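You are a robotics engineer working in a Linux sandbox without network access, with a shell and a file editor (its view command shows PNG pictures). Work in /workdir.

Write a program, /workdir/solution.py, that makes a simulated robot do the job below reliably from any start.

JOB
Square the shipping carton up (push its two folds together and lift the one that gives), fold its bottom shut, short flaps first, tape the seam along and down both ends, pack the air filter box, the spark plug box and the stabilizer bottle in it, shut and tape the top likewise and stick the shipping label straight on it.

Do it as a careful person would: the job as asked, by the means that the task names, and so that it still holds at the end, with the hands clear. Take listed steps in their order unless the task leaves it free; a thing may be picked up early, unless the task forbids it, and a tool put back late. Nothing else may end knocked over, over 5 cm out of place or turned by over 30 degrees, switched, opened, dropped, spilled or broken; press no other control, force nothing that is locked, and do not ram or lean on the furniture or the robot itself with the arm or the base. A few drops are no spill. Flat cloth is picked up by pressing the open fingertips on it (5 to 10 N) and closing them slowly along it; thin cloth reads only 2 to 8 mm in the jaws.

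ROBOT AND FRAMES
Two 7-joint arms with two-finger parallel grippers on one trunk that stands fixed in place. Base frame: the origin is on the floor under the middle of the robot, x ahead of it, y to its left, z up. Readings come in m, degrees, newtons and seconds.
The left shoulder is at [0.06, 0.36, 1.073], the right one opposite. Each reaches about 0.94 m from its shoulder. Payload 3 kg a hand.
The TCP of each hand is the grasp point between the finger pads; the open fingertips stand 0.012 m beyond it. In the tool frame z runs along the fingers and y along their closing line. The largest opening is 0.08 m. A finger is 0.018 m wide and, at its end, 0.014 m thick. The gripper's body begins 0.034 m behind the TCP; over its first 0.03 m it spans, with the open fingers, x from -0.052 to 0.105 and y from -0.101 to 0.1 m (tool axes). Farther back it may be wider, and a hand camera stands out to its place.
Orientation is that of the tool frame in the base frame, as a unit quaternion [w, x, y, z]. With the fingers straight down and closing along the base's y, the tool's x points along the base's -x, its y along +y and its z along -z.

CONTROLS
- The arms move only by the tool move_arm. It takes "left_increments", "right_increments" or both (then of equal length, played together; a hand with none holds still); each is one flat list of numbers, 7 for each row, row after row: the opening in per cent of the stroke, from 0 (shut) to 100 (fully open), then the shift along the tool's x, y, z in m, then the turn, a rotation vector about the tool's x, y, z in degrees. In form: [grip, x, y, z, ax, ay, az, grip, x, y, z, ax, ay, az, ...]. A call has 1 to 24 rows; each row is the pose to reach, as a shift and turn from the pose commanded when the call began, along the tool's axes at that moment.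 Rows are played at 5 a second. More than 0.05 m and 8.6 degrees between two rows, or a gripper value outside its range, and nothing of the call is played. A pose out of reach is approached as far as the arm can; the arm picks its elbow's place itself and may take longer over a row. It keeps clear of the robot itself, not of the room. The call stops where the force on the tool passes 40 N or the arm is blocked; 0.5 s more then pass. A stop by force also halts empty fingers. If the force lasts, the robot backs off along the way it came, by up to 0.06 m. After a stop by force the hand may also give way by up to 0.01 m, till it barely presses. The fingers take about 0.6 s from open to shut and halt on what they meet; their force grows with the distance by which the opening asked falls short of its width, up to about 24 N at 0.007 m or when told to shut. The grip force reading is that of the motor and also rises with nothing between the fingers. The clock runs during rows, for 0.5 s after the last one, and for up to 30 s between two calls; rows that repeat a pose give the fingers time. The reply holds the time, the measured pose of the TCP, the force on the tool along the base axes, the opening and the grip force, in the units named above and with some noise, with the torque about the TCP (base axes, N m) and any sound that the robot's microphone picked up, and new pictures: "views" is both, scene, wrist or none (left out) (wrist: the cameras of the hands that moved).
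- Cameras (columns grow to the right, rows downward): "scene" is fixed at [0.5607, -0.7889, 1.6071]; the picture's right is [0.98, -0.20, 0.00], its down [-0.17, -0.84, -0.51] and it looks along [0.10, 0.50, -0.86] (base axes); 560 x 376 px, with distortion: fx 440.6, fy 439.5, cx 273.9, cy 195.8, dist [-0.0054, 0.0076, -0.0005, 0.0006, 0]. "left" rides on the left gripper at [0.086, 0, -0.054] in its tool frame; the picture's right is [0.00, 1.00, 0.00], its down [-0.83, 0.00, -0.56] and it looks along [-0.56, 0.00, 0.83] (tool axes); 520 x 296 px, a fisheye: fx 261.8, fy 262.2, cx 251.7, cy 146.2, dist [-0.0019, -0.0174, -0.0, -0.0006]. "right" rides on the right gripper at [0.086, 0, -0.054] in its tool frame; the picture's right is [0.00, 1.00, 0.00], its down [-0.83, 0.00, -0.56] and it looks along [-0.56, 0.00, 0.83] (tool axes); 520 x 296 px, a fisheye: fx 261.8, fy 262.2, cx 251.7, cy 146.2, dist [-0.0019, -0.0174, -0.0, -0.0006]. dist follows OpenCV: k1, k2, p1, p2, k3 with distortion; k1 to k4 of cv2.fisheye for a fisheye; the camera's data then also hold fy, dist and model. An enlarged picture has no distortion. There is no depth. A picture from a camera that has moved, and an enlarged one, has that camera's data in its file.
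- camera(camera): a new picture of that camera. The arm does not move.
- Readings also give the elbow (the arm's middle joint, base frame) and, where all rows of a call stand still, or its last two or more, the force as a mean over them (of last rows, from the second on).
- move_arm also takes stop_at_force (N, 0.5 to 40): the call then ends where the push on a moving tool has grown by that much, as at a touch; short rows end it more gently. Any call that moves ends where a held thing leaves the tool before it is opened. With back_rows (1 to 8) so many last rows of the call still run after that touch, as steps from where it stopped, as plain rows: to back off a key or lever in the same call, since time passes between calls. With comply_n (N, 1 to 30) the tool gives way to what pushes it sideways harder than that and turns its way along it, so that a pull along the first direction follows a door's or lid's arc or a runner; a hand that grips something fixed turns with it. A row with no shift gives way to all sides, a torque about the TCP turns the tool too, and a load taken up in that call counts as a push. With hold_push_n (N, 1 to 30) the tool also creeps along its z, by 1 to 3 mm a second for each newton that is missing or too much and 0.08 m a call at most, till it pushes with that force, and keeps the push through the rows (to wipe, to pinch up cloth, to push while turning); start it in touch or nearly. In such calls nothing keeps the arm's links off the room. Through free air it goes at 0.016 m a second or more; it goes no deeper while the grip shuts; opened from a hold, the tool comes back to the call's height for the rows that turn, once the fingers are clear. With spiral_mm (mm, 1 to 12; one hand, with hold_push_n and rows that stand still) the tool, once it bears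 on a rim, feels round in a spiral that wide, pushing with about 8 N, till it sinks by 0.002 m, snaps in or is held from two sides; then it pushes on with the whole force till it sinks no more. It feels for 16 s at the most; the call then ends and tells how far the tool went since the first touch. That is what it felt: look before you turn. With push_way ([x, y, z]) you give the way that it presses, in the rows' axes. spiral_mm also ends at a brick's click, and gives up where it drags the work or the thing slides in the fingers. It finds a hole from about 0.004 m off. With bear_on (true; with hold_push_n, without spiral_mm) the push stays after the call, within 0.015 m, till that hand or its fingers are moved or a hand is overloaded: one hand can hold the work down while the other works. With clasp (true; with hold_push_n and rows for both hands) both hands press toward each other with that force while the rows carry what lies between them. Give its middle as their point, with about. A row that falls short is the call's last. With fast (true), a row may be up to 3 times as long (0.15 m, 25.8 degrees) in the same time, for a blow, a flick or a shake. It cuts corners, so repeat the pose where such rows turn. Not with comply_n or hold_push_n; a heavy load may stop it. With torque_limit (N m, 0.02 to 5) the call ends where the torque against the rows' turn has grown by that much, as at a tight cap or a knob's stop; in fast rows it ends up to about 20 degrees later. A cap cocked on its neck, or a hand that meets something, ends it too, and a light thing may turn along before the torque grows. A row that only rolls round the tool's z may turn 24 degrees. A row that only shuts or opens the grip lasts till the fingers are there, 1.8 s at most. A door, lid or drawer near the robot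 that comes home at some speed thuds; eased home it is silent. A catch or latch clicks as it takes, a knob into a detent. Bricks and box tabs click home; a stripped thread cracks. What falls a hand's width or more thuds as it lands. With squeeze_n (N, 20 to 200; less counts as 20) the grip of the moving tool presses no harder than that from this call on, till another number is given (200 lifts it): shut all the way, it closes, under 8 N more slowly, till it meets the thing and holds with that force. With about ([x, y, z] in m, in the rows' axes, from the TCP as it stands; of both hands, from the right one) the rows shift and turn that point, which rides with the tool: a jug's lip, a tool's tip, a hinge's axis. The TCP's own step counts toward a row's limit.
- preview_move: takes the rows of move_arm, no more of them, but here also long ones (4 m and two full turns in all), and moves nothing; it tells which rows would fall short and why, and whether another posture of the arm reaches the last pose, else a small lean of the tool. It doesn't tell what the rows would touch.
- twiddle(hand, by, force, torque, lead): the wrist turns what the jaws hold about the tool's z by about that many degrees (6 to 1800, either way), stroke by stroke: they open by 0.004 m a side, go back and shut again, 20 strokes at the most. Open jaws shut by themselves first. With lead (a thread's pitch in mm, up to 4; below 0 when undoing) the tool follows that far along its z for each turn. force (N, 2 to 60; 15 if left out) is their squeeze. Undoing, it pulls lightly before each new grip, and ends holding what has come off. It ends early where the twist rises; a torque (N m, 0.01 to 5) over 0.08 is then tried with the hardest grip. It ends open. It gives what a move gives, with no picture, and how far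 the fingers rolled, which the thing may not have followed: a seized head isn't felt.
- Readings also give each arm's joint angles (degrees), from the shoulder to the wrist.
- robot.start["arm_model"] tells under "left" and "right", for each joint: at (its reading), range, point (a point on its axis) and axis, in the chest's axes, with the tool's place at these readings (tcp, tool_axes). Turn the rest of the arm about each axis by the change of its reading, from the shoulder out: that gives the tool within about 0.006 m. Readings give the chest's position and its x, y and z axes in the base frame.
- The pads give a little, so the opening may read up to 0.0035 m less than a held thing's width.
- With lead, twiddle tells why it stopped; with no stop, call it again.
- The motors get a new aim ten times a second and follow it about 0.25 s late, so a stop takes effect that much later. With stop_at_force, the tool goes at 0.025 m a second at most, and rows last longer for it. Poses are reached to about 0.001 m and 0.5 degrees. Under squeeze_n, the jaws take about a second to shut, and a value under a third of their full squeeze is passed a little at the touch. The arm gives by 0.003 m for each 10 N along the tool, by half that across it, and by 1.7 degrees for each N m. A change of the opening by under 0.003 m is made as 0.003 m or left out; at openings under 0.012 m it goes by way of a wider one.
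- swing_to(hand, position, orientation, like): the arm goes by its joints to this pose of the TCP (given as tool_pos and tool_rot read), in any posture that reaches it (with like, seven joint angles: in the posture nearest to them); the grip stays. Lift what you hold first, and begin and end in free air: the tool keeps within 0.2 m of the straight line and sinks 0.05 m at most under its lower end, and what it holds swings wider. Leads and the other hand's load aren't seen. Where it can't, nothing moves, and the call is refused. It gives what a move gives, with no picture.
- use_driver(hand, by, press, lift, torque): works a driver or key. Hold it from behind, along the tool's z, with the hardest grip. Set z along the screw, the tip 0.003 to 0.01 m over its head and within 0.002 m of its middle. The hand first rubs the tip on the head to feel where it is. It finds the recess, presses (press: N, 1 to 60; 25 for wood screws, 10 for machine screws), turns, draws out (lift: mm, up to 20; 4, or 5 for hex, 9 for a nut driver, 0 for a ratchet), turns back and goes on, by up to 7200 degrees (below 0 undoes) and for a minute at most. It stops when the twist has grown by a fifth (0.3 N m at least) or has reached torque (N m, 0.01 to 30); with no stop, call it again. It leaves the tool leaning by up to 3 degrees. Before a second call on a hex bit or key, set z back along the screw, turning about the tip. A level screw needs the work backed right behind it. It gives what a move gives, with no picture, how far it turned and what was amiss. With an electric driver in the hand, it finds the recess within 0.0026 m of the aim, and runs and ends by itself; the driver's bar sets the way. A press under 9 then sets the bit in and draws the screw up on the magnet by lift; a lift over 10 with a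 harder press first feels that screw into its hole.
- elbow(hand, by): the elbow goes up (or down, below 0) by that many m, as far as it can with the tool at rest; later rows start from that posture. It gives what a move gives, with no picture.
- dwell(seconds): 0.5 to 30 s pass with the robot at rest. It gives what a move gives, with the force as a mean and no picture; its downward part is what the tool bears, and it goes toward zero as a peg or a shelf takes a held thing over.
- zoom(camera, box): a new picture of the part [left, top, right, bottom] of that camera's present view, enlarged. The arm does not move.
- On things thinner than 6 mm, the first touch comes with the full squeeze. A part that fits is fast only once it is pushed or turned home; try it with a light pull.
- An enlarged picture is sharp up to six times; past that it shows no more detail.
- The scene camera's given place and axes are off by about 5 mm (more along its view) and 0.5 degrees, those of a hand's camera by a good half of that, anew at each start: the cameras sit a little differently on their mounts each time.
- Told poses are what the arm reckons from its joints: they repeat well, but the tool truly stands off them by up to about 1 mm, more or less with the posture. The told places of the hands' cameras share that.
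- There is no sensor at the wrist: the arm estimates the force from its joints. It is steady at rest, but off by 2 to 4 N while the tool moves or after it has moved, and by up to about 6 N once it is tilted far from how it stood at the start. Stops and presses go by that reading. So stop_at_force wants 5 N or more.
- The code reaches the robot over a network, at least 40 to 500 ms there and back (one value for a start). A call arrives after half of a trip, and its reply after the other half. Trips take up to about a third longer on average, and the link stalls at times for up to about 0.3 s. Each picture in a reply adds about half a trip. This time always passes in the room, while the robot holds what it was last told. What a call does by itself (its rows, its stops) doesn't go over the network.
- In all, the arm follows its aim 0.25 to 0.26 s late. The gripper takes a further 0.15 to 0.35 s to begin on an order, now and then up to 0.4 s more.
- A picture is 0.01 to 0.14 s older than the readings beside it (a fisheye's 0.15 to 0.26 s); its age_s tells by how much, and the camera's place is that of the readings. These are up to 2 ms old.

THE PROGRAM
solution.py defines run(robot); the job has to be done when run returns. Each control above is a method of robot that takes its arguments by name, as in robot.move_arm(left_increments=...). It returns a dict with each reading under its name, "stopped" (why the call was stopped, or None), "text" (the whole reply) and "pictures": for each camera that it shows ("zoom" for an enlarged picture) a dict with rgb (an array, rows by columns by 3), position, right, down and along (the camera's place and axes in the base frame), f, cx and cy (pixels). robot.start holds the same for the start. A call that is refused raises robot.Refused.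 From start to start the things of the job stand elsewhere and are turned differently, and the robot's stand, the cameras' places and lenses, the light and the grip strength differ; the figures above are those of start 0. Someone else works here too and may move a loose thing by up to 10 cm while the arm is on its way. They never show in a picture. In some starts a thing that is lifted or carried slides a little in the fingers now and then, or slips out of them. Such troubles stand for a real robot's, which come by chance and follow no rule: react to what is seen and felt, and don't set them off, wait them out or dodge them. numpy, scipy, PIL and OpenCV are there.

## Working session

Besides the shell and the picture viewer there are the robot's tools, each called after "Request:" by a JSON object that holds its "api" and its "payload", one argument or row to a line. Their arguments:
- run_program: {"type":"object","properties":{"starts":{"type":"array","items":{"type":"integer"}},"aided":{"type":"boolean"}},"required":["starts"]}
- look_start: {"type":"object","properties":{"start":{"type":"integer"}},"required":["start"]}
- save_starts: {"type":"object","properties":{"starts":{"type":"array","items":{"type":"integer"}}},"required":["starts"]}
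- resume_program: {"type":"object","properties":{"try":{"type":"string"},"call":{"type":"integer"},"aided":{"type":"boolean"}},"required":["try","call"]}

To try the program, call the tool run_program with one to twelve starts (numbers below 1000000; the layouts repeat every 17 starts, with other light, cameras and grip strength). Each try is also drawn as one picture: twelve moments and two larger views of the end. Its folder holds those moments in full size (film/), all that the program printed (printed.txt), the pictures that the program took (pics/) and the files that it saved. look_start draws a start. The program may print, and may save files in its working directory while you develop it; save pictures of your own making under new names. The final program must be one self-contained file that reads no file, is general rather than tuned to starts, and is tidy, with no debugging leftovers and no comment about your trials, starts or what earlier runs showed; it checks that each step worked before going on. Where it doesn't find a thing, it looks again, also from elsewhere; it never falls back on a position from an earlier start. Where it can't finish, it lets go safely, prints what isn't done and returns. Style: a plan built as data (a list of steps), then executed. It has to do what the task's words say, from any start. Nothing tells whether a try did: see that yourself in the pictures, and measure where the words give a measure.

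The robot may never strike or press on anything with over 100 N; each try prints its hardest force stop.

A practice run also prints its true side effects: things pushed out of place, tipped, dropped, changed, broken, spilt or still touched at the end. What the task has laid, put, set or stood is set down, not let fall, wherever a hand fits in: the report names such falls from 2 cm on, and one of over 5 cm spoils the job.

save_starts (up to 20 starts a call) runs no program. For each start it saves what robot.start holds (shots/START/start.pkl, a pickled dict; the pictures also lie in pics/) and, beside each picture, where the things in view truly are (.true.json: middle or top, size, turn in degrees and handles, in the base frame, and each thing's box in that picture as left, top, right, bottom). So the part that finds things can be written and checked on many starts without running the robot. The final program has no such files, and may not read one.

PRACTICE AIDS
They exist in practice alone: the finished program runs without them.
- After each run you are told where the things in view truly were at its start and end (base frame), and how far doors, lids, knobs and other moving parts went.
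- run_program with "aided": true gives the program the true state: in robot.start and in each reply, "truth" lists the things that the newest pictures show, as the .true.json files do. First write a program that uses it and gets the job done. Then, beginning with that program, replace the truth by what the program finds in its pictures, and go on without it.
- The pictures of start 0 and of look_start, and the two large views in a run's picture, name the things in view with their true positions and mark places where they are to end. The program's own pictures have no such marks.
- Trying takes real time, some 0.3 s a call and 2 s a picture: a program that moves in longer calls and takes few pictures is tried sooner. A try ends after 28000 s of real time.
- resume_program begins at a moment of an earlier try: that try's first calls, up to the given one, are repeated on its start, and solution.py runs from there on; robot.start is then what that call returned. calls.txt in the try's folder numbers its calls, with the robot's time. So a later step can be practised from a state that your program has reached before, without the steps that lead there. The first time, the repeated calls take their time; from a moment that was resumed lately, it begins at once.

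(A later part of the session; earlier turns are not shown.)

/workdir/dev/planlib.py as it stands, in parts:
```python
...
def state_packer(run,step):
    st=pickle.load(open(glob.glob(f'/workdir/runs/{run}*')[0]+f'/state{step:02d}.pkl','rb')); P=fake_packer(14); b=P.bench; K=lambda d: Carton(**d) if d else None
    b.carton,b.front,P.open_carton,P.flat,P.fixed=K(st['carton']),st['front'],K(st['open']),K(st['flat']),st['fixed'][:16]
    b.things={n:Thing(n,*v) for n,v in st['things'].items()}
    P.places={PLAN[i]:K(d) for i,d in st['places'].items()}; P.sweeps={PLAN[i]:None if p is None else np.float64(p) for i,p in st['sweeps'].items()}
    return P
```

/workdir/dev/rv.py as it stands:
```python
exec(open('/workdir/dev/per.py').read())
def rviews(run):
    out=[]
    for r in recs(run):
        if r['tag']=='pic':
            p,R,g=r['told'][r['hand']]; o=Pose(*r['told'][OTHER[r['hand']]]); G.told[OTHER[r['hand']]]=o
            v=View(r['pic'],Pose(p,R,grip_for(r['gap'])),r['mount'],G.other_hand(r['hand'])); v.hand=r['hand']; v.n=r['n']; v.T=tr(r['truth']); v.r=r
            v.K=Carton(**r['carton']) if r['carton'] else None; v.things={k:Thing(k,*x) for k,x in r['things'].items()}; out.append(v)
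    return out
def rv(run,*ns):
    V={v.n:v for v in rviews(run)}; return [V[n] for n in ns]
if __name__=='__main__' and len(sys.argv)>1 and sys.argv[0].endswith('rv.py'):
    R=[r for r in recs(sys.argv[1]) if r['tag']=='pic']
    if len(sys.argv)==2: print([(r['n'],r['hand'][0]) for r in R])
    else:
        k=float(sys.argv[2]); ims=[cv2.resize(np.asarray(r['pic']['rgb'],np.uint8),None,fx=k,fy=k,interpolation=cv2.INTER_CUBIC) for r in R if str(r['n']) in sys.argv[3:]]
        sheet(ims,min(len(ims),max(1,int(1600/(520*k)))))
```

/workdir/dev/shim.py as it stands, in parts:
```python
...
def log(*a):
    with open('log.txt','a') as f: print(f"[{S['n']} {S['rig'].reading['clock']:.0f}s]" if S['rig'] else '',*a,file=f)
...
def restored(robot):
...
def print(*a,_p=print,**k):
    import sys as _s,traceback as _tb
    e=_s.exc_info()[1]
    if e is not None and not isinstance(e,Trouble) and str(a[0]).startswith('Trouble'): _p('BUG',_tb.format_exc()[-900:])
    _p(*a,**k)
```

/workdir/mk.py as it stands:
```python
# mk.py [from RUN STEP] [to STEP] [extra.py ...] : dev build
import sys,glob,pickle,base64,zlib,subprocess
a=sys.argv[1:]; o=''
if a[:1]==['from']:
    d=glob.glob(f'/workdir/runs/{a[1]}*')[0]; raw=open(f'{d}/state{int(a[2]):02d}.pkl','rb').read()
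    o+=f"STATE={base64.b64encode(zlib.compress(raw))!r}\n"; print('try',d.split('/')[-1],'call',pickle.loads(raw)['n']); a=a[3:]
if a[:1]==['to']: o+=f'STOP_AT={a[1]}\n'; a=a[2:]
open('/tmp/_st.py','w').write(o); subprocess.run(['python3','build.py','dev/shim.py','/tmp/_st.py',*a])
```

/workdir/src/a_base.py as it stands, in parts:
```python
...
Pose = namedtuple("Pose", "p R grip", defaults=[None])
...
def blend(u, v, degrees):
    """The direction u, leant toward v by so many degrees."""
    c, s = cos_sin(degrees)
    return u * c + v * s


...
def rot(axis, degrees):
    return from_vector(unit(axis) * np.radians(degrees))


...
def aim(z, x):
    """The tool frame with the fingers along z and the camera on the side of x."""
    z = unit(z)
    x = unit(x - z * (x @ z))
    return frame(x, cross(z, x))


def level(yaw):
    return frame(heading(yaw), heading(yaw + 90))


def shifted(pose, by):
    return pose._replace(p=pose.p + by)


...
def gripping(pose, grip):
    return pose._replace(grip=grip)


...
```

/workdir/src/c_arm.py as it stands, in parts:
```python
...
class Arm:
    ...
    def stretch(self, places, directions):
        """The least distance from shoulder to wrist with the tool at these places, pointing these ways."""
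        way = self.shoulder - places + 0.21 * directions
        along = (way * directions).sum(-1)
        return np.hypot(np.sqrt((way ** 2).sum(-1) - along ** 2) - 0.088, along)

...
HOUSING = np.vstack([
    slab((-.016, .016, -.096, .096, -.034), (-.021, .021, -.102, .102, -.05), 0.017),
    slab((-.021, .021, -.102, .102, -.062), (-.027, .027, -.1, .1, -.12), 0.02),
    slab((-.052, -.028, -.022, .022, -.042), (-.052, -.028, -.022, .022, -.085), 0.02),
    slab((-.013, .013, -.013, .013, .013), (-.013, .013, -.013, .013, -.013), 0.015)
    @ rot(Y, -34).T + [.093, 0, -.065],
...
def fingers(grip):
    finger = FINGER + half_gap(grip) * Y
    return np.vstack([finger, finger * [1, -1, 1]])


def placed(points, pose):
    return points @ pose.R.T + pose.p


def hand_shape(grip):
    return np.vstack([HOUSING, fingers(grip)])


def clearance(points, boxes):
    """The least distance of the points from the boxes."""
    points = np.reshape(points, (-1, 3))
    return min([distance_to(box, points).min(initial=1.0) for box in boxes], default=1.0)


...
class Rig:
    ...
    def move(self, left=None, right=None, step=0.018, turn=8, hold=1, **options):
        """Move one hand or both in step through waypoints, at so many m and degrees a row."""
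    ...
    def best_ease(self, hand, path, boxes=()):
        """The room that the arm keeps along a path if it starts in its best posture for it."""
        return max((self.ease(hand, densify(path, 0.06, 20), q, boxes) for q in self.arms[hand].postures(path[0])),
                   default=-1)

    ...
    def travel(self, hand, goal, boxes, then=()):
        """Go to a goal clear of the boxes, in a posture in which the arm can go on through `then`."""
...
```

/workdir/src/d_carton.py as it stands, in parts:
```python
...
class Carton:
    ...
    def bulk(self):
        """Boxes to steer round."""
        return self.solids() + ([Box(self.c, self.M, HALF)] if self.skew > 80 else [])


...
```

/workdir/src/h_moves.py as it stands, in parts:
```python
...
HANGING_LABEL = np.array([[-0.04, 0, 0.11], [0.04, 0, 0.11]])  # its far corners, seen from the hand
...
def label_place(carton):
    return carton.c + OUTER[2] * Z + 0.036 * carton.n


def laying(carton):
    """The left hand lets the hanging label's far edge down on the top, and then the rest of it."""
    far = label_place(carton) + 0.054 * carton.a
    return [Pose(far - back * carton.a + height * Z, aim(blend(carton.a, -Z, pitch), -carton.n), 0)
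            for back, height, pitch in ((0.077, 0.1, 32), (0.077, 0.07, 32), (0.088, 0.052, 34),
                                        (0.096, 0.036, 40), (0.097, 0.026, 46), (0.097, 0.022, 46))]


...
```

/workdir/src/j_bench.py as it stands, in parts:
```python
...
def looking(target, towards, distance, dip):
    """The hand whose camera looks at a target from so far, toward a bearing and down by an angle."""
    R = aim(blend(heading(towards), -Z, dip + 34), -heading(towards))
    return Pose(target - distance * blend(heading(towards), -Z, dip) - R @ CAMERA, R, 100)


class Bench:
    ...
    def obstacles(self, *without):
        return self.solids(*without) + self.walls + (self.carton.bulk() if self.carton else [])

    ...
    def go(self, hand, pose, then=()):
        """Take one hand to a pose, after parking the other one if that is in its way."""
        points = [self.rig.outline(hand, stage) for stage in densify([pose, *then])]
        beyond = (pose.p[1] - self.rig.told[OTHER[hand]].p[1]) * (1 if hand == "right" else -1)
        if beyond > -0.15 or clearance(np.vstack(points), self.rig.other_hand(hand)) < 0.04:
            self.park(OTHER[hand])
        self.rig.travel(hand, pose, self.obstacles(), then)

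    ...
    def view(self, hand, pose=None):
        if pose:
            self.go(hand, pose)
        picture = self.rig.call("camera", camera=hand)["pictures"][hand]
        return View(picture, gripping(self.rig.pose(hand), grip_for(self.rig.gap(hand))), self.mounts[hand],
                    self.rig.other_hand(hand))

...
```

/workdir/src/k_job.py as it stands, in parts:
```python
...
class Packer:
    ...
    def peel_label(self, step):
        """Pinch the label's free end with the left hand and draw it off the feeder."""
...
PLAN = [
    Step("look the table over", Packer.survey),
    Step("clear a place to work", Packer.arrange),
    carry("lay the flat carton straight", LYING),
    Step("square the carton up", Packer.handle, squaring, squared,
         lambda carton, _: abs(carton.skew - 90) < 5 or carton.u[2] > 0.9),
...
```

```bash
cd /workdir && cat src/f_sight.py
```

```text
# ---------------------------------------------------------------- seeing

OPPONENTS = np.array([[1 / 3, 1 / 3, 1 / 3], [1.2, -1.2, 0], [0.5, 0.5, -1]], np.float32)
CHANCE = 0.3


def edge_filter(degrees):
    """A kernel that gives the slope across a line of this direction."""
    x, y = np.meshgrid(np.arange(-6, 7), np.arange(-6, 7))
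    c, s = cos_sin(degrees)
    along, across = x * c + y * s, y * c - x * s
    kernel = across * np.exp(-(along / 2.8) ** 2 / 2 - across ** 2 / 2)
    return (kernel / (kernel * across).sum()).astype(np.float32)


def telling(slope, usual):
    """From 0 to 1: how far a slope of colour stands out from the usual one."""
    return slope ** 2 / (slope ** 2 + usual ** 2)


@functools.lru_cache(maxsize=None)
def edge_samples(half, is_round, spacing):
    """Points on a solid's edges: place, direction, the two faces' normals, and 1 on a smooth side."""
    half, rows = np.array(half), []

    def line(middle, axis, one, other, smooth):
        count = int(2 * (half @ axis) / spacing + 0.4)
        for f in (np.arange(count) + 0.5) / max(count, 1) * 2 - 1:
            rows.append([*middle + f * half * axis, *axis, *one, *other, smooth])

    if is_round:
        for turn in range(0, 360, 10):
            line(half * heading(turn), Z, heading(turn - 5) / half, heading(turn + 5) / half, 1)
        for turn, end in itertools.product(np.arange(0, 360, np.degrees(spacing / half[0])), (-Z, Z)):
            rows.append([*half * (heading(turn) + end), *unit(half * heading(turn + 90)), *heading(turn) / half, *end, 0])
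    else:
        for (axis, u, v), s, t in itertools.product(((X, Y, Z), (Y, Z, X), (Z, X, Y)), (-1, 1), (-1, 1)):
            line(half * (s * u + t * v), axis, s * u, t * v, 0)
    return np.array(rows)


def hidden(points, eye, solids):
    """Which of the points a solid hides from the eye."""
    blocked = np.zeros(len(points), bool)
    for solid in solids:
        start = (points - solid.c) @ solid.R
        way = (eye - solid.c) @ solid.R - start + 1e-9
        half = np.maximum(solid.half * ([0.7, 0.7, 1] if solid.round else 1) - 0.0005, 0)
        one, other = (-half - start) / way, (half - start) / way
        enter, leave = np.minimum(one, other).max(1), np.maximum(one, other).min(1)
        blocked |= (enter < leave) & (leave > 0) & (enter < 1)
    return blocked


class View:
    """A picture of a hand's fisheye camera.

    `mount` holds how that camera is shifted and turned from where it is said to be, and
    `blockers` the solids that are known to stand in the picture.
    """

    def __init__(self, picture, hand_pose, mount, blockers=()):
        self.p = np.array(picture["position"])
        self.R = aim(picture["along"], np.array(picture["right"]))
        self.f = np.array([picture["f"], picture["fy"]])
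        self.centre = np.array([picture["cx"], picture["cy"]])
        self.bend = [*picture["dist"][::-1], 1]
        self.mount, self.blockers = mount, list(blockers)
        rgb = np.asarray(picture["rgb"], np.float32)
        self.size = np.array(rgb.shape[1::-1])
        self.usable = self.unmasked(hand_pose)
        self.rgb = rgb / self.cast(rgb, hand_pose)
        self.colours = self.rgb @ OPPONENTS.T
        self.edge_maps, self.paints = self.map_edges(), {}

    def behind(self, solids):
        view = copy.copy(self)
        view.blockers = self.blockers + list(solids)
        return view

    def stand(self):
        return self.p + self.R @ self.mount[:3], self.R @ from_vector(self.mount[3:])

    def project(self, points):
        p, R = self.stand()
        x, y, z = np.moveaxis((points - p) @ R, -1, 0)
        r = np.hypot(x, y) + 1e-9
        theta = np.minimum(np.arctan2(r, z), 1.4)
        scale = theta * np.polyval(self.bend, theta ** 2) / r
        return np.stack([x * scale, y * scale], -1) * self.f + self.centre

    def on_level(self, pixels, z):
        """Where the rays of pixels meet the level z."""
        p, R = self.stand()
        xy = (pixels - self.centre) / self.f
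        theta = bent = np.linalg.norm(xy, axis=-1, keepdims=True) + 1e-9
        for _ in range(6):
            theta = bent / np.polyval(self.bend, theta ** 2)
        rays = np.concatenate([xy / bent * np.sin(theta), np.cos(theta)], -1) @ R.T
        return p + rays * (z - p[2]) / np.minimum(rays[..., 2:], -0.05)

    def patch(self, points, margin=0):
        """A mask of what the hull of some points covers."""
        mask = np.zeros(self.size[::-1], np.uint8)
        hull = cv2.convexHull(np.round(self.project(points)).astype(np.int32))
        cv2.fillConvexPoly(mask, hull, 1)
        if margin:
            cv2.polylines(mask, [hull], True, int(margin > 0), 2 * abs(margin))
        return mask > 0

    def unmasked(self, hand_pose):
        """The pixels that show the room, and not the fingers or the lens's rim."""
        x, y = np.meshgrid(*map(np.arange, self.size))
        usable = np.hypot(x - self.centre[0], y - self.centre[1]) < 1.04 * self.f[0]
        for finger in np.split(placed(fingers(hand_pose.grip), hand_pose), 2):
            usable &= ~self.patch(finger, 11)
        usable[:2] = usable[-2:] = usable[:, :2] = usable[:, -2:] = False
        return usable

    def cast(self, rgb, hand_pose):
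        """The colour that grey has in this picture, as the fingers' links show it."""
        link = slab((0, .01, .014, .024, -.012), (0, .01, .014, .024, -.028), 0.01) + half_gap(hand_pose.grip) * Y
        grey = np.median(rgb[self.patch(placed(link, hand_pose)) | self.patch(placed(link * [1, -1, 1], hand_pose))], 0)
        return np.clip((grey + 3) / (grey + 3).mean(), 0.65, 1.4)

    def lookup(self, image, pixels, *layer):
        u, v = np.moveaxis(np.clip(pixels + 0.5, 0, self.size - 1).astype(int), -1, 0)
        return image[(*layer, v, u)]

    def sees(self, points, solids=()):
        return (self.lookup(self.usable, self.project(points))
                & ~hidden(points, self.stand()[0], [*solids, *self.blockers]))

    def map_edges(self):
        """For eight directions, how near each pixel lies to an edge that runs that way."""
        light = cv2.GaussianBlur(self.colours[..., 0], (0, 0), 3) + 10
        slopes = np.array([np.linalg.norm(cv2.filter2D(self.colours, -1, edge_filter(turn)), axis=-1) / light
                           for turn in np.arange(8) * 22.5])
        maps = telling(slopes, 0.02 + 2 * np.median(slopes)) * (slopes / (slopes.max(0) + 1e-6)) ** 2
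        maps = np.array([cv2.GaussianBlur(cv2.dilate(m, np.ones((3, 3))), (0, 0), 1.5) for m in maps])
        maps[:, ~self.usable] = CHANCE
        return maps

    def outline(self, solids, spacing, only=None):
        """The solids' edges in sight: each point's solid, its place in that solid, in the room, and its direction."""
        eye, parts = self.stand()[0], []
        for i in range(len(solids)) if only is None else only:
            c, R, half, is_round = solids[i]
            rows = edge_samples(tuple(half), is_round, spacing)
            toward = (eye - c) @ R - rows[:, :3]
            one, other = ((toward * rows[:, k:k + 3]).sum(1) > 0 for k in (6, 9))
            rows = rows[np.where(rows[:, 12], one != other, one | other)]
            parts.append(np.column_stack([np.full(len(rows), i), rows[:, :3], rows[:, :3] @ R.T + c, rows[:, 3:6] @ R.T]))
        rows = np.vstack(parts)
        rows = rows[self.sees(rows[:, 4:7], solids)]
        return rows[:, 0].astype(int), rows[:, 1:4], rows[:, 4:7], rows[:, 7:]

    def support(self, points, directions):
        """How much more than chance the picture shows edges at these points."""
        pixels = self.project(points)
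        step = self.project(points + 0.002 * directions) - pixels
        layer = np.round(np.arctan2(step[..., 1], step[..., 0]) * 8 / np.pi).astype(int) % 8
        return self.lookup(self.edge_maps, pixels, layer) - CHANCE

    def nearest_edges(self, points, directions, spacing, reach):
        """The picture's edges within `reach` pixels: normals, distances along them from the origin, and weights."""
        pixels = self.project(points)
        along = self.project(points + spacing * directions) - pixels
        normals = along[:, ::-1] * [-1, 1] / (np.linalg.norm(along, axis=1, keepdims=True) + 1e-9)
        offsets = np.arange(-10.5, 10.6, 0.5)
        grid = pixels[:, None] + offsets[:, None] * normals[:, None]
        profile = np.mean([cv2.remap(self.colours, np.float32(grid + k * along[:, None]), None, cv2.INTER_LINEAR,
                                     borderMode=cv2.BORDER_REPLICATE) for k in np.linspace(-0.9, 0.9, 7)], 0)
        slope = np.linalg.norm(profile[:, 4:] - profile[:, :-4], axis=-1) / 2 / (profile[..., :1].mean(1) + 10)
        before, peak, after, offsets = slope[:, :-2], slope[:, 1:-1], slope[:, 2:], offsets[3:-3]
        usual = 0.012 + 2.5 * np.percentile(peak, 40, axis=1, keepdims=True)
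        merit = telling(peak, usual) * (peak >= before) * (peak > after) * (np.abs(offsets) <= reach)
        best = np.arange(len(points)), (merit * np.exp(-(offsets / reach) ** 2)).argmax(1)
        shift = 0.25 * (after - before)[best] / np.maximum((2 * peak - before - after)[best], 1e-6)
        return normals, (normals * pixels).sum(1) + offsets[best[1]] + np.clip(shift, -0.5, 0.5), merit[best]

    def painted(self, paint):
        """The pixels that have a colour."""
        if paint not in self.paints:
            rgb = cv2.GaussianBlur(self.rgb, (0, 0), 0.8) / np.median(self.colours[..., 0]) + 0.03
            self.paints[paint] = paint(*np.moveaxis(rgb, -1, 0)) & self.usable
        return self.paints[paint]

    def spots(self, paint, z):
        """Where blobs of a colour lie, if they lie at the height z."""
        mask = cv2.morphologyEx(np.uint8(self.painted(paint)), cv2.MORPH_CLOSE, np.ones((5, 5)))
        _, _, stats, middles = cv2.connectedComponentsWithStats(mask)
        return list(self.on_level(middles[1:][stats[1:, cv2.CC_STAT_AREA] > 40], z))

    def stands_out(self, solid, paint):
        """How much more of a colour there is on a solid than just round it, and on how many pixels."""
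        points = skin(solid)
        inside, ring = self.patch(points, -1) & self.usable, self.patch(points, 6) & ~self.patch(points, 1)
        mask = self.painted(paint)
        return mask[inside].sum() / (inside.sum() + 20) - mask[ring].sum() / ((ring & self.usable).sum() + 20), inside.sum()


def agreement(views, solids, spacing=0.006):
    """Which share of the solids' outline the pictures show, and on how many points that rests."""
    shown = [np.zeros(0)]
    for view in views:
        _, _, points, directions = view.outline(solids, spacing)
        if len(points):
            shown.append(view.nearest_edges(points, directions, spacing, 1.5)[2])
    shown = np.concatenate(shown)
    return shown.sum() / max(len(shown), 1), len(shown)


def fit(views, model, guess, spread, spacing=0.006, reaches=(7, 5, 3, 2, 2), noise=2.0):
    """The parameters, within about `spread` of a guess, that lay the model's solids on the pictures' edges."""
    guess, spread = np.array(guess, float), np.array(spread, float)
    values = guess.copy()
    for reach in reaches:
        solids, marks = model(values), []
        for view in views:
            index, local, points, directions = view.outline(solids, spacing)
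            if len(points):
                marks.append((view, index, local, *view.nearest_edges(points, directions, spacing, reach)))
        if not marks:
            break

        def misses(values):
            c, R = (np.array(part) for part in list(zip(*model(values)))[:2])
            return np.concatenate([(view.project(c[i] + np.einsum("nij,nj->ni", R[i], local)) * normals).sum(1) - wanted
                                   for view, i, local, normals, wanted, _ in marks])

        miss, merit = misses(values), np.concatenate([mark[-1] for mark in marks])
        J = np.array([(misses(values + 0.002 * nudge) - miss) / 0.002 for nudge in np.diag(spread)]).T
        step = np.zeros(len(values))
        for _ in range(4):
            weights = merit / (1 + ((miss + J @ step) / (0.35 * reach)) ** 2) / noise ** 2
            step = -np.linalg.solve(J.T * weights @ J + np.eye(len(values)), J.T * weights @ miss + (values - guess) / spread)
        values = values + step * spread
    return values


def scan(views, solids, pivot, span, turns, count=4, pitch=0.007, spacing=0.012):
    """The likeliest shifts (within ±span) and turns about a pivot of solids that stand on the table."""
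    steps = [np.arange(-(s // pitch), s // pitch + 1) * pitch for s in np.broadcast_to(span, 2)]
    places = np.array(list(itertools.product(*steps, turns)), np.float32)
    outlines = [(view, *view.outline(solids, spacing)[2:]) for view in views]
    total = sum(len(points) for _, points, _ in outlines)
    for wanted, keep in ((40, 0.04), (300, 1)):
        c, s = cos_sin(places[:, 2:])
        score = np.zeros(len(places))
        for view, points, directions in outlines:
            pick = np.random.default_rng(0).permutation(len(points))[:len(points) * wanted // max(total, 1) + 1]
            for rows in np.array_split(np.arange(len(places)), len(places) // 3000 + 1):
                turned = [np.stack(np.broadcast_arrays(c[rows] * x - s[rows] * y, s[rows] * x + c[rows] * y, z), -1)
                          for x, y, z in ((points[pick] - pivot).T, directions[pick].T)]
                score[rows] += view.support(turned[0] + pivot + places[rows, None] * [1, 1, 0], turned[1]).sum(1)
        places = places[np.argsort(-score)[:max(200, int(keep * len(places)))]]
    radius = np.sqrt(2 * np.mean((np.vstack([skin(solid) for solid in solids]) - pivot)[:, :2] ** 2))
    best = []
    while len(places) and len(best) < count:
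        best.append(places[0].astype(float))
        places = places[np.linalg.norm((places - places[0]) * [1, 1, np.radians(radius)], axis=1) > 0.018]
    return best
```

```bash
cd /workdir && cat > /tmp/x1.py <<'E'
def run(robot):
    P,i=restored(robot); rig,bench=P.rig,P.bench; step=PLAN[i]
    P.peel_label(step); rig.load["left"]=HANGING_LABEL
    bench.view("left")
    carton=bench.carton; path=laying(carton)
    bench.go("left",path[0],path)
    eye=looking(carton.c+0.06*Z,90,0.26,25)
    rig.travel("right",eye,bench.obstacles())
    bench.view("right"); bench.view("left")
    for p in path[1:]:
        rig.move(left=p,step=0.005,turn=3,hold=2); bench.view("right")
    bench.view("left")
    loose = gripping(shifted(path[-1], 0.003 * blend(Z, carton.a, 46)), 10)
    rig.move(left=loose, hold=5); bench.view("right")
    for d in (0.012,0.025,0.04):
        rig.move(left=shifted(loose, -d * blend(carton.a, -Z, 20)), step=0.005); bench.view("right")
E
python3 mk.py from 094_start48 23 /tmp/x1.py; cat build.py
```

```text
2448 lines
try 094_start48 call 423
import sys,glob
# build.py [dev files...] : concatenates src/*.py (and dev snippets) into solution.py
txt=''.join(open(f).read() for f in sorted(glob.glob('/workdir/src/[a-z]_*.py')))
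for f in sys.argv[1:]: txt+='\n\n'+open(f).read()
open('/workdir/solution.py','w').write(txt); compile(txt,'solution.py','exec'); print(txt.count('\n'),'lines')
```

Request:
{"api": "resume_program", "payload": {
  "try": "094_start48",
  "call": 423
}}

```text
start 48: the program ran to its end; ended at 1238 s after 33 calls; force stops 0; side effects: none; picture: runs/095_start48/film.png
truly, at the start (base frame, m): shipping carton middle [0.665, -0.193, 0.742], turned -93.0 degrees; air filter box middle [0.626, 0.103, 0.756], turned 55.0 degrees; shipping carton inside top [0.62, -0.191, 0.818], turned -93.0 degrees; spark plug box middle [0.751, 0.05, 0.753], turned 20.0 degrees; stabilizer bottle middle [0.834, 0.151, 0.779], turned 73.0 degrees; shipping label middle [0.865, 0.033, 0.815], turned -108.0 degrees; shipping carton back bottom flap middle [0.569, -0.338, 0.751], turned to 0.0 degrees (shut 90.0, open 0.0); shipping carton right bottom flap middle [0.571, -0.373, 0.744], turned to -0.0 degrees (shut 90.0, open 0.0); shipping carton back wall middle [0.657, -0.343, 0.751], turned to 178.0 degrees (shut 90.0, open 0.0); shipping carton right wall middle [0.655, -0.378, 0.744], turned to 2.0 degrees (shut 90.0, open 0.0); shipping carton front bottom flap middle [0.576, -0.188, 0.742], turned to 0.0 degrees (shut 90.0, open 0.0); shipping carton left bottom flap middle [0.582, -0.154, 0.748], turned to 0.0 degrees (shut 90.0, open 0.0); shipping carton back top flap middle [0.746, -0.347, 0.751], turned to 0.0 degrees (shut 90.0, open 0.0); shipping carton left wall middle [0.666, -0.158, 0.748], turned to 2.0 degrees (shut 90.0, open 0.0); shipping carton right top flap middle [0.74, -0.382, 0.744], turned to -0.0 degrees (shut 90.0, open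 0.0); shipping carton front top flap middle [0.753, -0.197, 0.742], turned to 0.0 degrees (shut 90.0, open 0.0)
truly, at the end (base frame, m): shipping label middle [0.636, -0.179, 0.865], turned -80.0 degrees; shipping carton front top flap middle [0.63, -0.177, 0.843], turned to 90.3 degrees (shut 90.0, open 0.0); shipping carton left top flap middle [0.565, -0.227, 0.839], turned to 90.0 degrees (shut 90.0, open 0.0); shipping carton back top flap middle [0.645, -0.253, 0.843], turned to 90.2 degrees (shut 90.0, open 0.0); shipping carton left wall middle [0.527, -0.234, 0.792], turned to 89.2 degrees (shut 90.0, open 0.0); shipping carton back wall middle [0.651, -0.291, 0.792], turned to 90.8 degrees (shut 90.0, open 0.0); shipping carton right wall middle [0.748, -0.196, 0.792], turned to 89.2 degrees (shut 90.0, open 0.0); red tape gun middle [0.797, -0.506, 0.769], turned 2.0 degrees; label feeder middle [0.889, 0.026, 0.777], turned -108.0 degrees
truly, parts that move: shipping carton back bottom flap turns from 90 (shut) to 0 (open) degrees: 0 at the start, 0 to 90.3 on the way, 90 at the end; shipping carton right bottom flap turns from 90 (shut) to 0 (open) degrees: -0 at the start, -0 to 142.9 on the way, 89.7 at the end; shipping carton back wall turns from 90 (shut) to 0 (open) degrees: 178 at the start, 45 to 178 on the way, 90.8 at the end; shipping carton right wall turns from 90 (shut) to 0 (open) degrees: 2 at the start, 2 to 135 on the way, 89.2 at the end; shipping carton front bottom flap turns from 90 (shut) to 0 (open) degrees: 0 at the start, -0.1 to 90.3 on the way, 90 at the end; shipping carton left bottom flap turns from 90 (shut) to 0 (open) degrees: 0 at the start, 0 to 140.8 on the way, 89.7 at the end; shipping carton back top flap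 turns from 90 (shut) to 0 (open) degrees: 0 at the start, -87 to 90.3 on the way, 90.2 at the end; shipping carton left wall turns from 90 (shut) to 0 (open) degrees: 2 at the start, 2 to 135 on the way, 89.2 at the end
```

```bash
cd /workdir; ls runs | tail -2; python3 dev/rv.py 095_start48; cut -c1-100 runs/095_start48/trace.txt | grep -v came | tail -16
```

```text
094_start51
095_start48
[(425, 'l'), (427, 'l'), (433, 'l'), (436, 'r'), (437, 'l'), (439, 'r'), (441, 'r'), (443, 'r'), (445, 'r'), (447, 'r'), (448, 'l'), (450, 'r'), (452, 'r'), (454, 'r'), (456, 'r')]
428 1186.4 move | l [0.7559 0.0478 0.9627] F[4 1 2] g32.4/0 q[  13   34   11  100  -31   15 -116] | 
429 1193.0 move | l [0.7712 0.0648 0.8235] F[3 1 1] g32.4/0 q[  -7   58   33   86 -151   20 -145] | 
430 1196.3 move | l [0.82   0.0476 0.8235] F[2 0 1] g32.4/0 q[   0   66   28   68 -139   12 -155] | 
431 1199.5 move | l [0.8211 0.0482 0.8335] F[ 2 -2  2] g0.3/35 q[   0   64   27   69 -138   12 -155]
432 1204.8 move | l [0.7237 0.0806 0.9248] F[3 0 0] g0.3/35 q[ -11   38   35  102 -145   17 -142] | 
434 1208.7 move | l [ 0.6473 -0.1858  0.9445] F[2 0 1] g0.3/34 q[  22   49   36   84 -103   56 -159]
435 1212.6 move | l [ 0.6473 -0.1857  0.9445] F[2 0 1] g0.3/34 q[  22   49   36   84 -103   56 -159]
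438 1216.5 move | l [ 0.6476 -0.1853  0.9148] F[4 0 2] g0.3/34 q[  22   52   36   84 -106   56 -157]
440 1219.4 move | l [ 0.6365 -0.1861  0.8972] F[ 4 -1  2] g0.3/34 q[  23   53   36   84 -105   56 -1
442 1222.2 move | l [ 0.629  -0.1857  0.8812] F[3 0 1] g0.3/35 q[  21   54   37   84 -100   54 -161]
444 1224.7 move | l [ 0.6283 -0.1859  0.871 ] F[2 0 1] g0.3/35 q[  20   56   40   82  -94   53 -167]
446 1226.8 move | l [ 0.6281 -0.1859  0.867 ] F[1 0 1] g0.3/35 q[  20   56   39   82  -94   53 -166]
449 1230.3 move | l [ 0.6303 -0.1855  0.8689] F[2 0 1] g8.9/0 q[  20   56   39   82  -94   53 -167] 
451 1232.6 move | l [ 0.619  -0.1861  0.8729] F[4 0 1] g8.9/0 q[  20   55   39   84  -94   53 -166] 
453 1235.0 move | l [ 0.6062 -0.1861  0.8772] F[3 1 1] g8.9/0 q[  20   53   40   86  -94   54 -164] 
455 1237.3 move | l [ 0.5924 -0.1866  0.8827] F[4 0 1] g8.9/0 q[  19   52   41   89  -94   55 -163] 
```

```bash
cd /workdir && python3 dev/rv.py 095_start48 1 433 436 439 441 443 445 447 448 450 452 454 456
```

```text
(no output)
```

View /workdir/v/a.png

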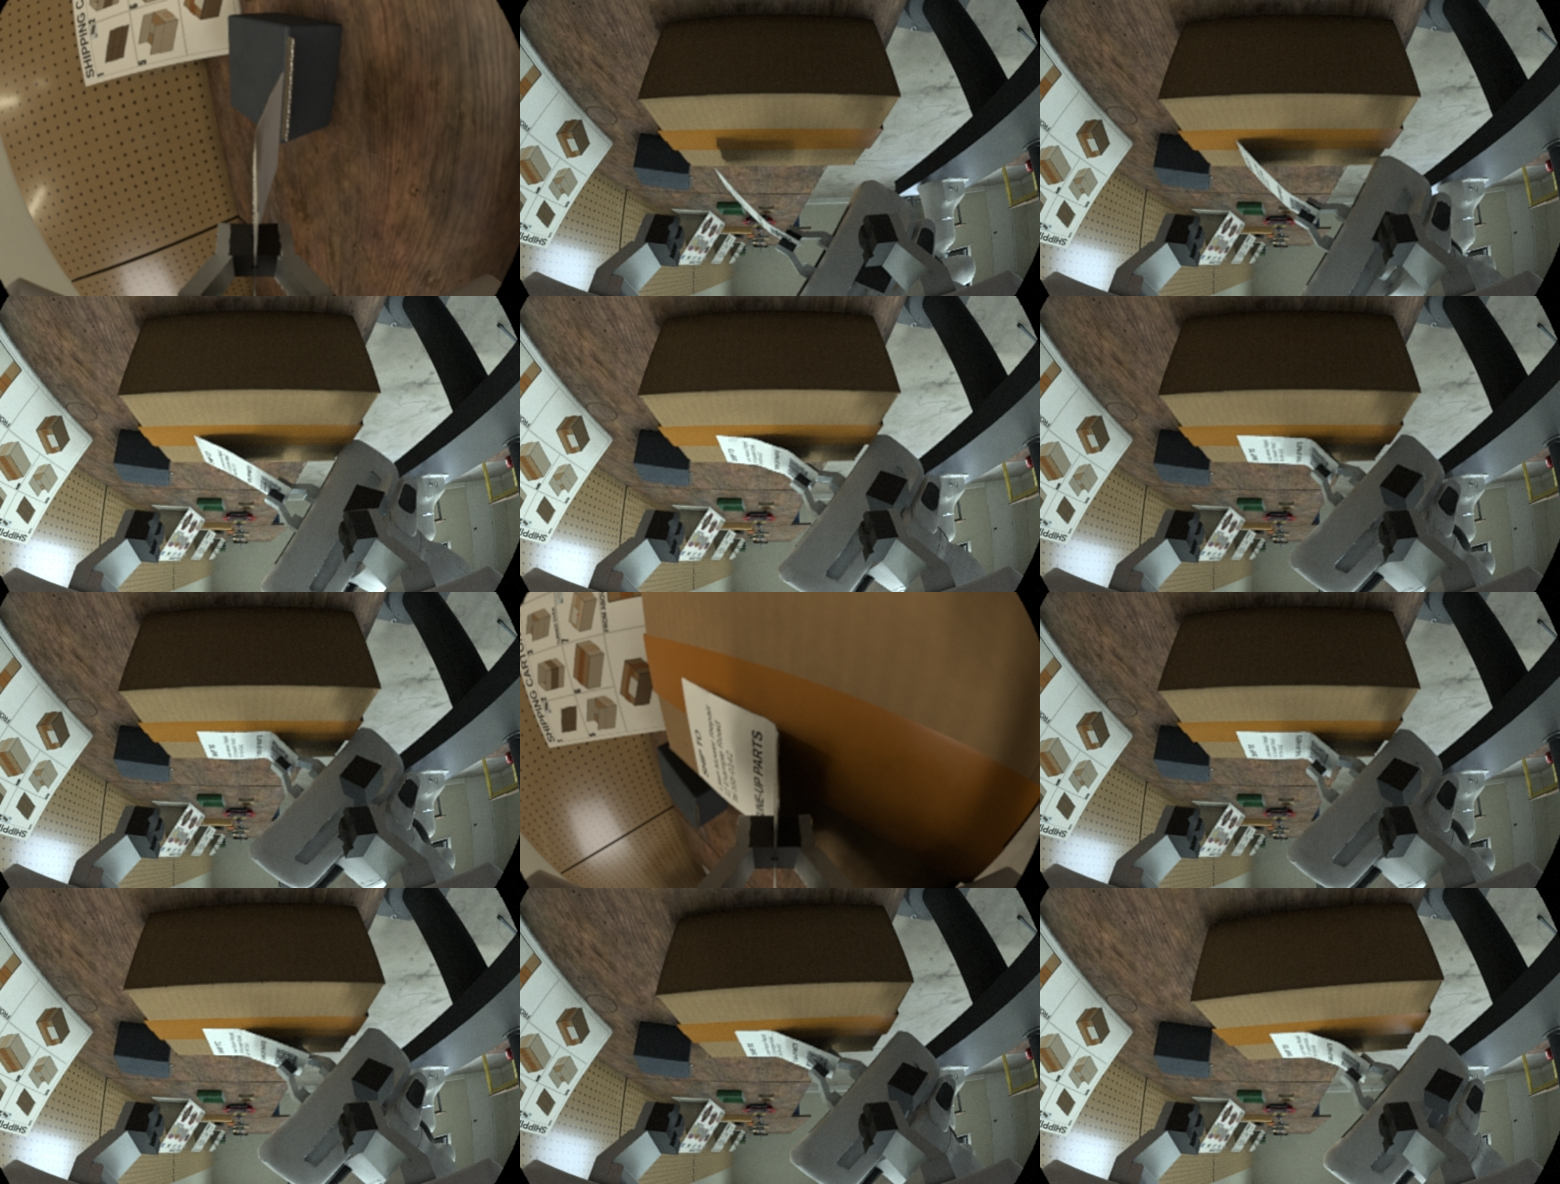

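```bash
cd /workdir && for d in runs/093_* runs/094_*; do python3 - $d <<'E'
import sys,re,numpy as np
d=sys.argv[1]; L=open(d+'/log.txt').read().splitlines(); s=-1; before=None; after=[]; n0=None
for l in L:
    m=re.search(r'\[(\d+) .*== (\d+)',l)
    if m: s=int(m[2]); n0=int(m[1]) if s==23 else n0
    m=re.search(r'look .* c\[([^\]]*)\].*yaw(-?[\d.]+)',l)
    if m:
        v=np.array([*map(float,m[1].split())][:2]+[float(m[2])])
        if s<=22: before=v
        elif s==23: after.append(v)
if after:
    T=[l for l in open(d+'/trace.txt') if int(l.split()[0])>n0]
    g=[re.search(r'F(\[[^\]]*\]) g([\d.]+)/(\d+)',l) for l in T]
    k=next(i for i,m in enumerate(g) if float(m[2])<1)
    j=next(i for i in range(k,len(g)) if float(g[i][2])>1)
    print(d[-7:],np.round((after[0]-before)*[1000,1000,1],1),'grip',g[k][3],g[k][2],'open',g[j][2],g[j+1][2],g[j+1][1])
E
done
```

```text
start36 [-69.5  16.8  14.7] grip 32 0.4 open 8.9 8.9 [0 1 0]
start37 [-7.5  4.4  5.3] grip 31 0.3 open 8.8 8.8 [0 1 0]
start38 [-0.4  0.3  0.1] grip 28 0.4 open 8.8 8.8 [ 0 -1  0]
start39 [-33.2   6.9   8.4] grip 41 0.4 open 8.7 8.7 [1 0 0]
start41 [-0.4 -1.3 -0.4] grip 35 0.4 open 8.8 8.8 [2 1 0]
start42 [-10.9   2.3   3.4] grip 29 0.4 open 8.9 7.0 [ 4  0 -1]
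start43 [-45.7  17.1  13.9] grip 22 0.3 open 8.8 8.8 [ 0  2 -1]
start46 [-22.2   3.3   5.5] grip 21 0.4 open 8.8 8.8 [ 2  1 -3]
start47 [-63.3  18.4  10.2] grip 28 0.4 open 8.6 8.6 [ 3 -1  0]
start48 [-14.2   1.9   2.5] grip 35 0.3 open 8.9 7.0 [2 0 1]
start49 [-38.2  14.   12.5] grip 43 0.4 open 8.7 8.7 [ 3 -1 -2]
start50 [ 2.1 -1.2 -0.5] grip 30 0.2 open 8.6 8.6 [ 3  0 -1]
start51 [-77.4  29.3  34.6] grip 25 0.4 open 8.8 8.8 [3 1 0]
```

```bash
cd /workdir && cat dev/planlib.py | head -40; cat src/i_places.py; sed -n 1,40p src/h_moves.py; sed -n 1,88p src/c_arm.py | grep -n "def \|STRETCH"
```

```text
exec(open('/workdir/dev/per.py').read())
L=pickle.load(open('/workdir/dev/layouts.pkl','rb'))
def fake_packer(n):
    P=Packer(Fake(14)); b=P.bench; b.front=L[n]['front']; b.things={k:Thing(k,*v) for k,v in L[n].items() if k in KINDS}; b.carton=lying(*L[n]['flat'],2)
    P.log=[]; P.flat=b.carton; P.bring_gun=lambda to:None; P.get_ready=lambda s:None
    def take(hand,name,grasp,*a): t=b.things.pop(name); P.held[hand]=t,grasp; P.log.append(f'{hand[0]}:{name[:3]}({t.c[0]*100:.0f},{t.c[1]*100:.0f}){"P"*bool(grasp.packs)}')
    def put(hand,pose,*a): P.rig.told[hand]=pose; n=P.held[hand][0].name; P.drop_from_mind(hand); c=b.things[n].c; P.log[-1]+=f'>({c[0]*100:.0f},{c[1]*100:.0f})'
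    P.take,P.put=take,put; b.seek=b.review=lambda *a:None; b.view=lambda *a:None
    return P
def state_packer(run,step):
    st=pickle.load(open(glob.glob(f'/workdir/runs/{run}*')[0]+f'/state{step:02d}.pkl','rb')); P=fake_packer(14); b=P.bench; K=lambda d: Carton(**d) if d else None
    b.carton,b.front,P.open_carton,P.flat,P.fixed=K(st['carton']),st['front'],K(st['open']),K(st['flat']),st['fixed'][:16]
    b.things={n:Thing(n,*v) for n,v in st['things'].items()}
    P.places={PLAN[i]:K(d) for i,d in st['places'].items()}; P.sweeps={PLAN[i]:None if p is None else np.float64(p) for i,p in st['sweeps'].items()}
    return P


# ---------------------------------------------------------------- choosing places

SHARED = np.array([0.68, -0.26, 0])  # about here both arms reach, and the feeder and the gun leave room
STRETCH = 0.705


def lowest(points):
    """Of the points over each small patch of the table, the lowest."""
    points = points[np.argsort(points[:, 2])]
    return points[np.unique(np.round(points[:, :2] / 0.008), axis=0, return_index=True)[1]]


def rim(box):
    """Points along a box's edges."""
    return edge_samples(tuple(box.half), box.round, 0.02)[:, :3] @ box.R.T + box.c


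def part(items, first, last):
    return items[int(first * len(items)):int(np.ceil(last * len(items)))]


def hands_sweep(strokes, span=(0, 1)):
    return [placed(hand_shape(pose.grip), pose) for hand in HANDS
            for pose in densify(part(path_of(hand, strokes), *span), 0.025)]


def sweep(strokes, carton, to, span=(0, 1)):
    """The points that the hands and the carton pass through."""
    stages = [carton.changed(c=pose.p, M=pose.R) for pose in way(carton, to, 0)[:-1]] + [to]
    return lowest(np.vstack(hands_sweep(strokes, span)
                            + [rim(solid) for stage in part(stages, *span) for solid in stage.solids()]))


def excess(value, easy, hard):
    """A cost that is 0 up to an easy value and 1 at a hard one, and steep beyond that."""
    share = np.maximum((value - easy) / (hard - easy), 0)
    return share ** 3 + 30 * np.maximum(share - 1, 0)


class Station:
    """The steps that are done in one place, from the carry that leads there to the one that leads away."""

    def __init__(self, bench, carton, steps):
        self.bench, self.arms = bench, bench.rig.arms
        carton = carton.posed(SHARED, carton.M)
        self.first, self.paths, self.eases = steps[0].after(carton), [], {}
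        points, feet = [], []
        for step in steps:
            to = step.after(carton)
            strokes = step.strokes(carton, to)
            span = (0.6, 1) if step is steps[0] else (0, 0.4) if step.strokes is carrying else (0, 1)
            points.append(sweep(strokes, carton, to, span))
            feet += [skin(Box(to.c, to.M, OUTER))] * (span[1] == 1)
            self.paths += [(hand, part(path_of(hand, strokes), *span)) for hand in HANDS if path_of(hand, strokes)]
            carton = to
        self.points, self.feet = lowest(np.vstack(points)), np.vstack(feet)
        self.last, self.reserved = carton, NOTHING
        if steps[-1].strokes is labelling:
            self.reserved = lowest(np.vstack(hands_sweep([Stroke(peeling(bench.things[FEEDER]))])))
        self.tools = [(hand, np.array([pose.p for pose in path]), np.array([pose.R[:, 2] for pose in path]))
                      for hand, path in self.paths]

    def motion(self, dx, dy, turn):
        return Pose(self.first.c + [dx, dy, 0] - level(turn) @ self.first.c, level(turn))

    def strain(self, *shift):
        """What it costs in reach, and in overhang at the table's edge, to do the steps so far off."""
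        motion = self.motion(*shift)
        stretch = max(self.arms[hand].stretch(placed(places, motion), ways @ motion.R.T).max()
                      for hand, places, ways in self.tools)
        return excess(stretch, 0.64, STRETCH) + excess(self.bench.front - placed(self.feet, motion)[:, 0].min(), -0.02, 0.02)

    def crowding(self, *shift):
        """What it costs in nearness to the things that have to stay where they are, and to the hand at the feeder."""
        motion = self.motion(*shift)
        return excess(min(clearance(placed(self.points, motion), self.bench.solids(*GOODS)),
                          clearance(placed(self.reserved, inverse(motion)), self.last.bulk())), 0.05, 0.008)

    def cramp(self, dx, dy, turn):
        """What it costs in nearness to the joints' limits."""
        cell = round(dx / 0.025), round(dy / 0.04), turn
        if cell not in self.eases:
            self.eases[cell] = min(self.bench.rig.best_ease(hand, [compose(self.motion(dx, dy, turn), pose) for pose in path])
                                   for hand, path in self.paths)
        return excess(self.eases[cell], 16, 3)

    def best_place(self):
        """The carton at the cheapest place; the costs that take long are reckoned only where they matter."""
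        shifts = itertools.product(np.arange(-0.11, 0.09, 0.01), np.arange(-0.14, 0.11, 0.01), range(-20, 21, 5))
        queue = sorted((np.sum(np.square(shift) / [0.1, 0.1, 2000]), 0, shift) for shift in shifts)
        costs = self.strain, self.crowding, self.cramp
        while True:
            cost, known, shift = heapq.heappop(queue)
            if known == len(costs):
                return self.first.moved(*shift)
            heapq.heappush(queue, (cost + costs[known](*shift), known + 1, shift))


# ---------------------------------------------------------------- strokes of the hands

# Waypoints for one hand or both, in m and degrees a row, with rows of rest at the end.  A push of
# `limit` N means a jam; a stroke with `gauge` presses the fingertips on the table to feel its height.
Stroke = namedtuple("Stroke", "left right step turn hold limit gauge", defaults=[None, None, 0.018, 8, 1, None, False])


def pair(sides, pose_for, stages, **pace):
    """A stroke through some stages in which each hand works on its own side of the carton."""
    return Stroke(*([pose_for(k, *np.atleast_1d(stage)) for stage in stages] for k in sides), **pace)


def path_of(hand, strokes):
    return [pose for stroke in strokes for pose in getattr(stroke, hand) or ()]


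def edge_at(point, R, grip):
    """The pose that puts the fingertips' edge on the camera's side at a point."""
    return Pose(point - R @ FINGERTIP, R, grip)


def way(carton, to, lift):
    """The carton on its way to another place or stance, so far over the table."""
    over = [carton.posed(pose.p, pose.R).pose for pose in [carton.pose] + interpolate(carton.pose, to.pose, 12)]
    return [shifted(pose, lift * Z) for pose in over] + over[-1:]


def carried(pose, carton, to, lift):
    return [compose(stage, relative(carton.pose, pose)) for stage in way(carton, to, lift)]


def dragging(carton, to):
    """Both fingertips of the right hand press on the flat carton and slide it along."""
    press = Pose(at_height(carton.c + 0.02 * carton.a, TABLE + 0.019), level(carton.yaw + 90) @ DOWN, 100)
    path = carried(press, carton, to, 0)
    return [Stroke(right=[shifted(press, 0.02 * Z)]), Stroke(right=[press], step=0.005, hold=2),
            Stroke(right=path, step=0.012, turn=3), Stroke(right=[shifted(path[-1], 0.04 * Z)])]

8:    def __init__(self, start, hand):
19:    def forward(self, q):
28:    def solve(self, pose, q, rounds=20):
45:    def stretch(self, places, directions):
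51:    def room(self, q):
55:    def follow(self, poses, q):
65:    def postures(self, pose):
76:    def plain_posture(self, pose):
83:    def links(self, q):
```

```bash
cd /workdir && cat > /tmp/s2.py <<'E'
exec(open('/workdir/dev/planlib.py').read())
from scipy.spatial import cKDTree
Ps=[state_packer(r,23) for r in ('094_start48','094_start49','094_start51','093_start36','093_start41','094_start46')]
print([P.bench.carton.c.round(3) for P in Ps],[round(P.bench.carton.yaw) for P in Ps])
def hold(c,twist,lean,grip,along=0.037):
    cam=level(twist)@c.a
    R=rot(c.n,lean)@aim(-Z,cam)
    p=Pose(label_place(c)+along*c.a,R,grip); low=placed(fingers(grip),p); k=low[:,2]<low[:,2].min()+0.002
    return shifted(p,p.p-low[k].mean(0))
c=Ps[0].bench.carton; Lh=cKDTree(placed(hand_shape(10),laying(c)[-1]))
for twist in (0,-30,-60,-90,30,60,90,180,-150,150,-120,120):
    for lean in (10,20,30,40):
        p=hold(c,twist,lean,0); pts=placed(hand_shape(0),p)
        d=Lh.query(pts)[0].min(); dc=clearance(placed(HOUSING,p),c.bulk())
        if d>0.012 and dc>0.008:
            print(twist,lean,round(d,3),round(dc,3),[(round(float(P.rig.arms['right'].stretch(q.p,q.R[:,2])),2),round(P.rig.best_ease('right',[shifted(q,0.05*Z),q]))) for P in Ps for q in [hold(P.bench.carton,twist,lean,0)]])
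E
python3 /tmp/s2.py
```

```text
[array([ 0.671, -0.222,  0.792]), array([ 0.638, -0.312,  0.792]), array([ 0.64 , -0.292,  0.792]), array([ 0.669, -0.221,  0.792]), array([ 0.656, -0.254,  0.792]), array([ 0.667, -0.225,  0.792])] [1, 0, 0, 0, 5, 0]
0 20 0.012 0.037 [(0.65, 41), (0.61, 52), (0.61, 51), (0.65, 42), (0.63, 48), (0.65, 43)]
0 30 0.026 0.03 [(0.69, 22), (0.65, 43), (0.65, 41), (0.69, 23), (0.67, 33), (0.69, 25)]
0 40 0.039 0.025 [(0.73, -1), (0.69, 26), (0.69, 23), (0.73, -1), (0.71, 7), (0.73, -1)]
-30 30 0.018 0.021 [(0.69, 24), (0.64, 45), (0.65, 43), (0.69, 25), (0.67, 35), (0.69, 27)]
-30 40 0.029 0.013 [(0.73, -1), (0.68, 28), (0.69, 26), (0.73, -1), (0.71, 12), (0.72, -1)]
30 30 0.018 0.016 [(0.69, 23), (0.64, 30), (0.65, 29), (0.69, 23), (0.67, 27), (0.69, 25)]
```

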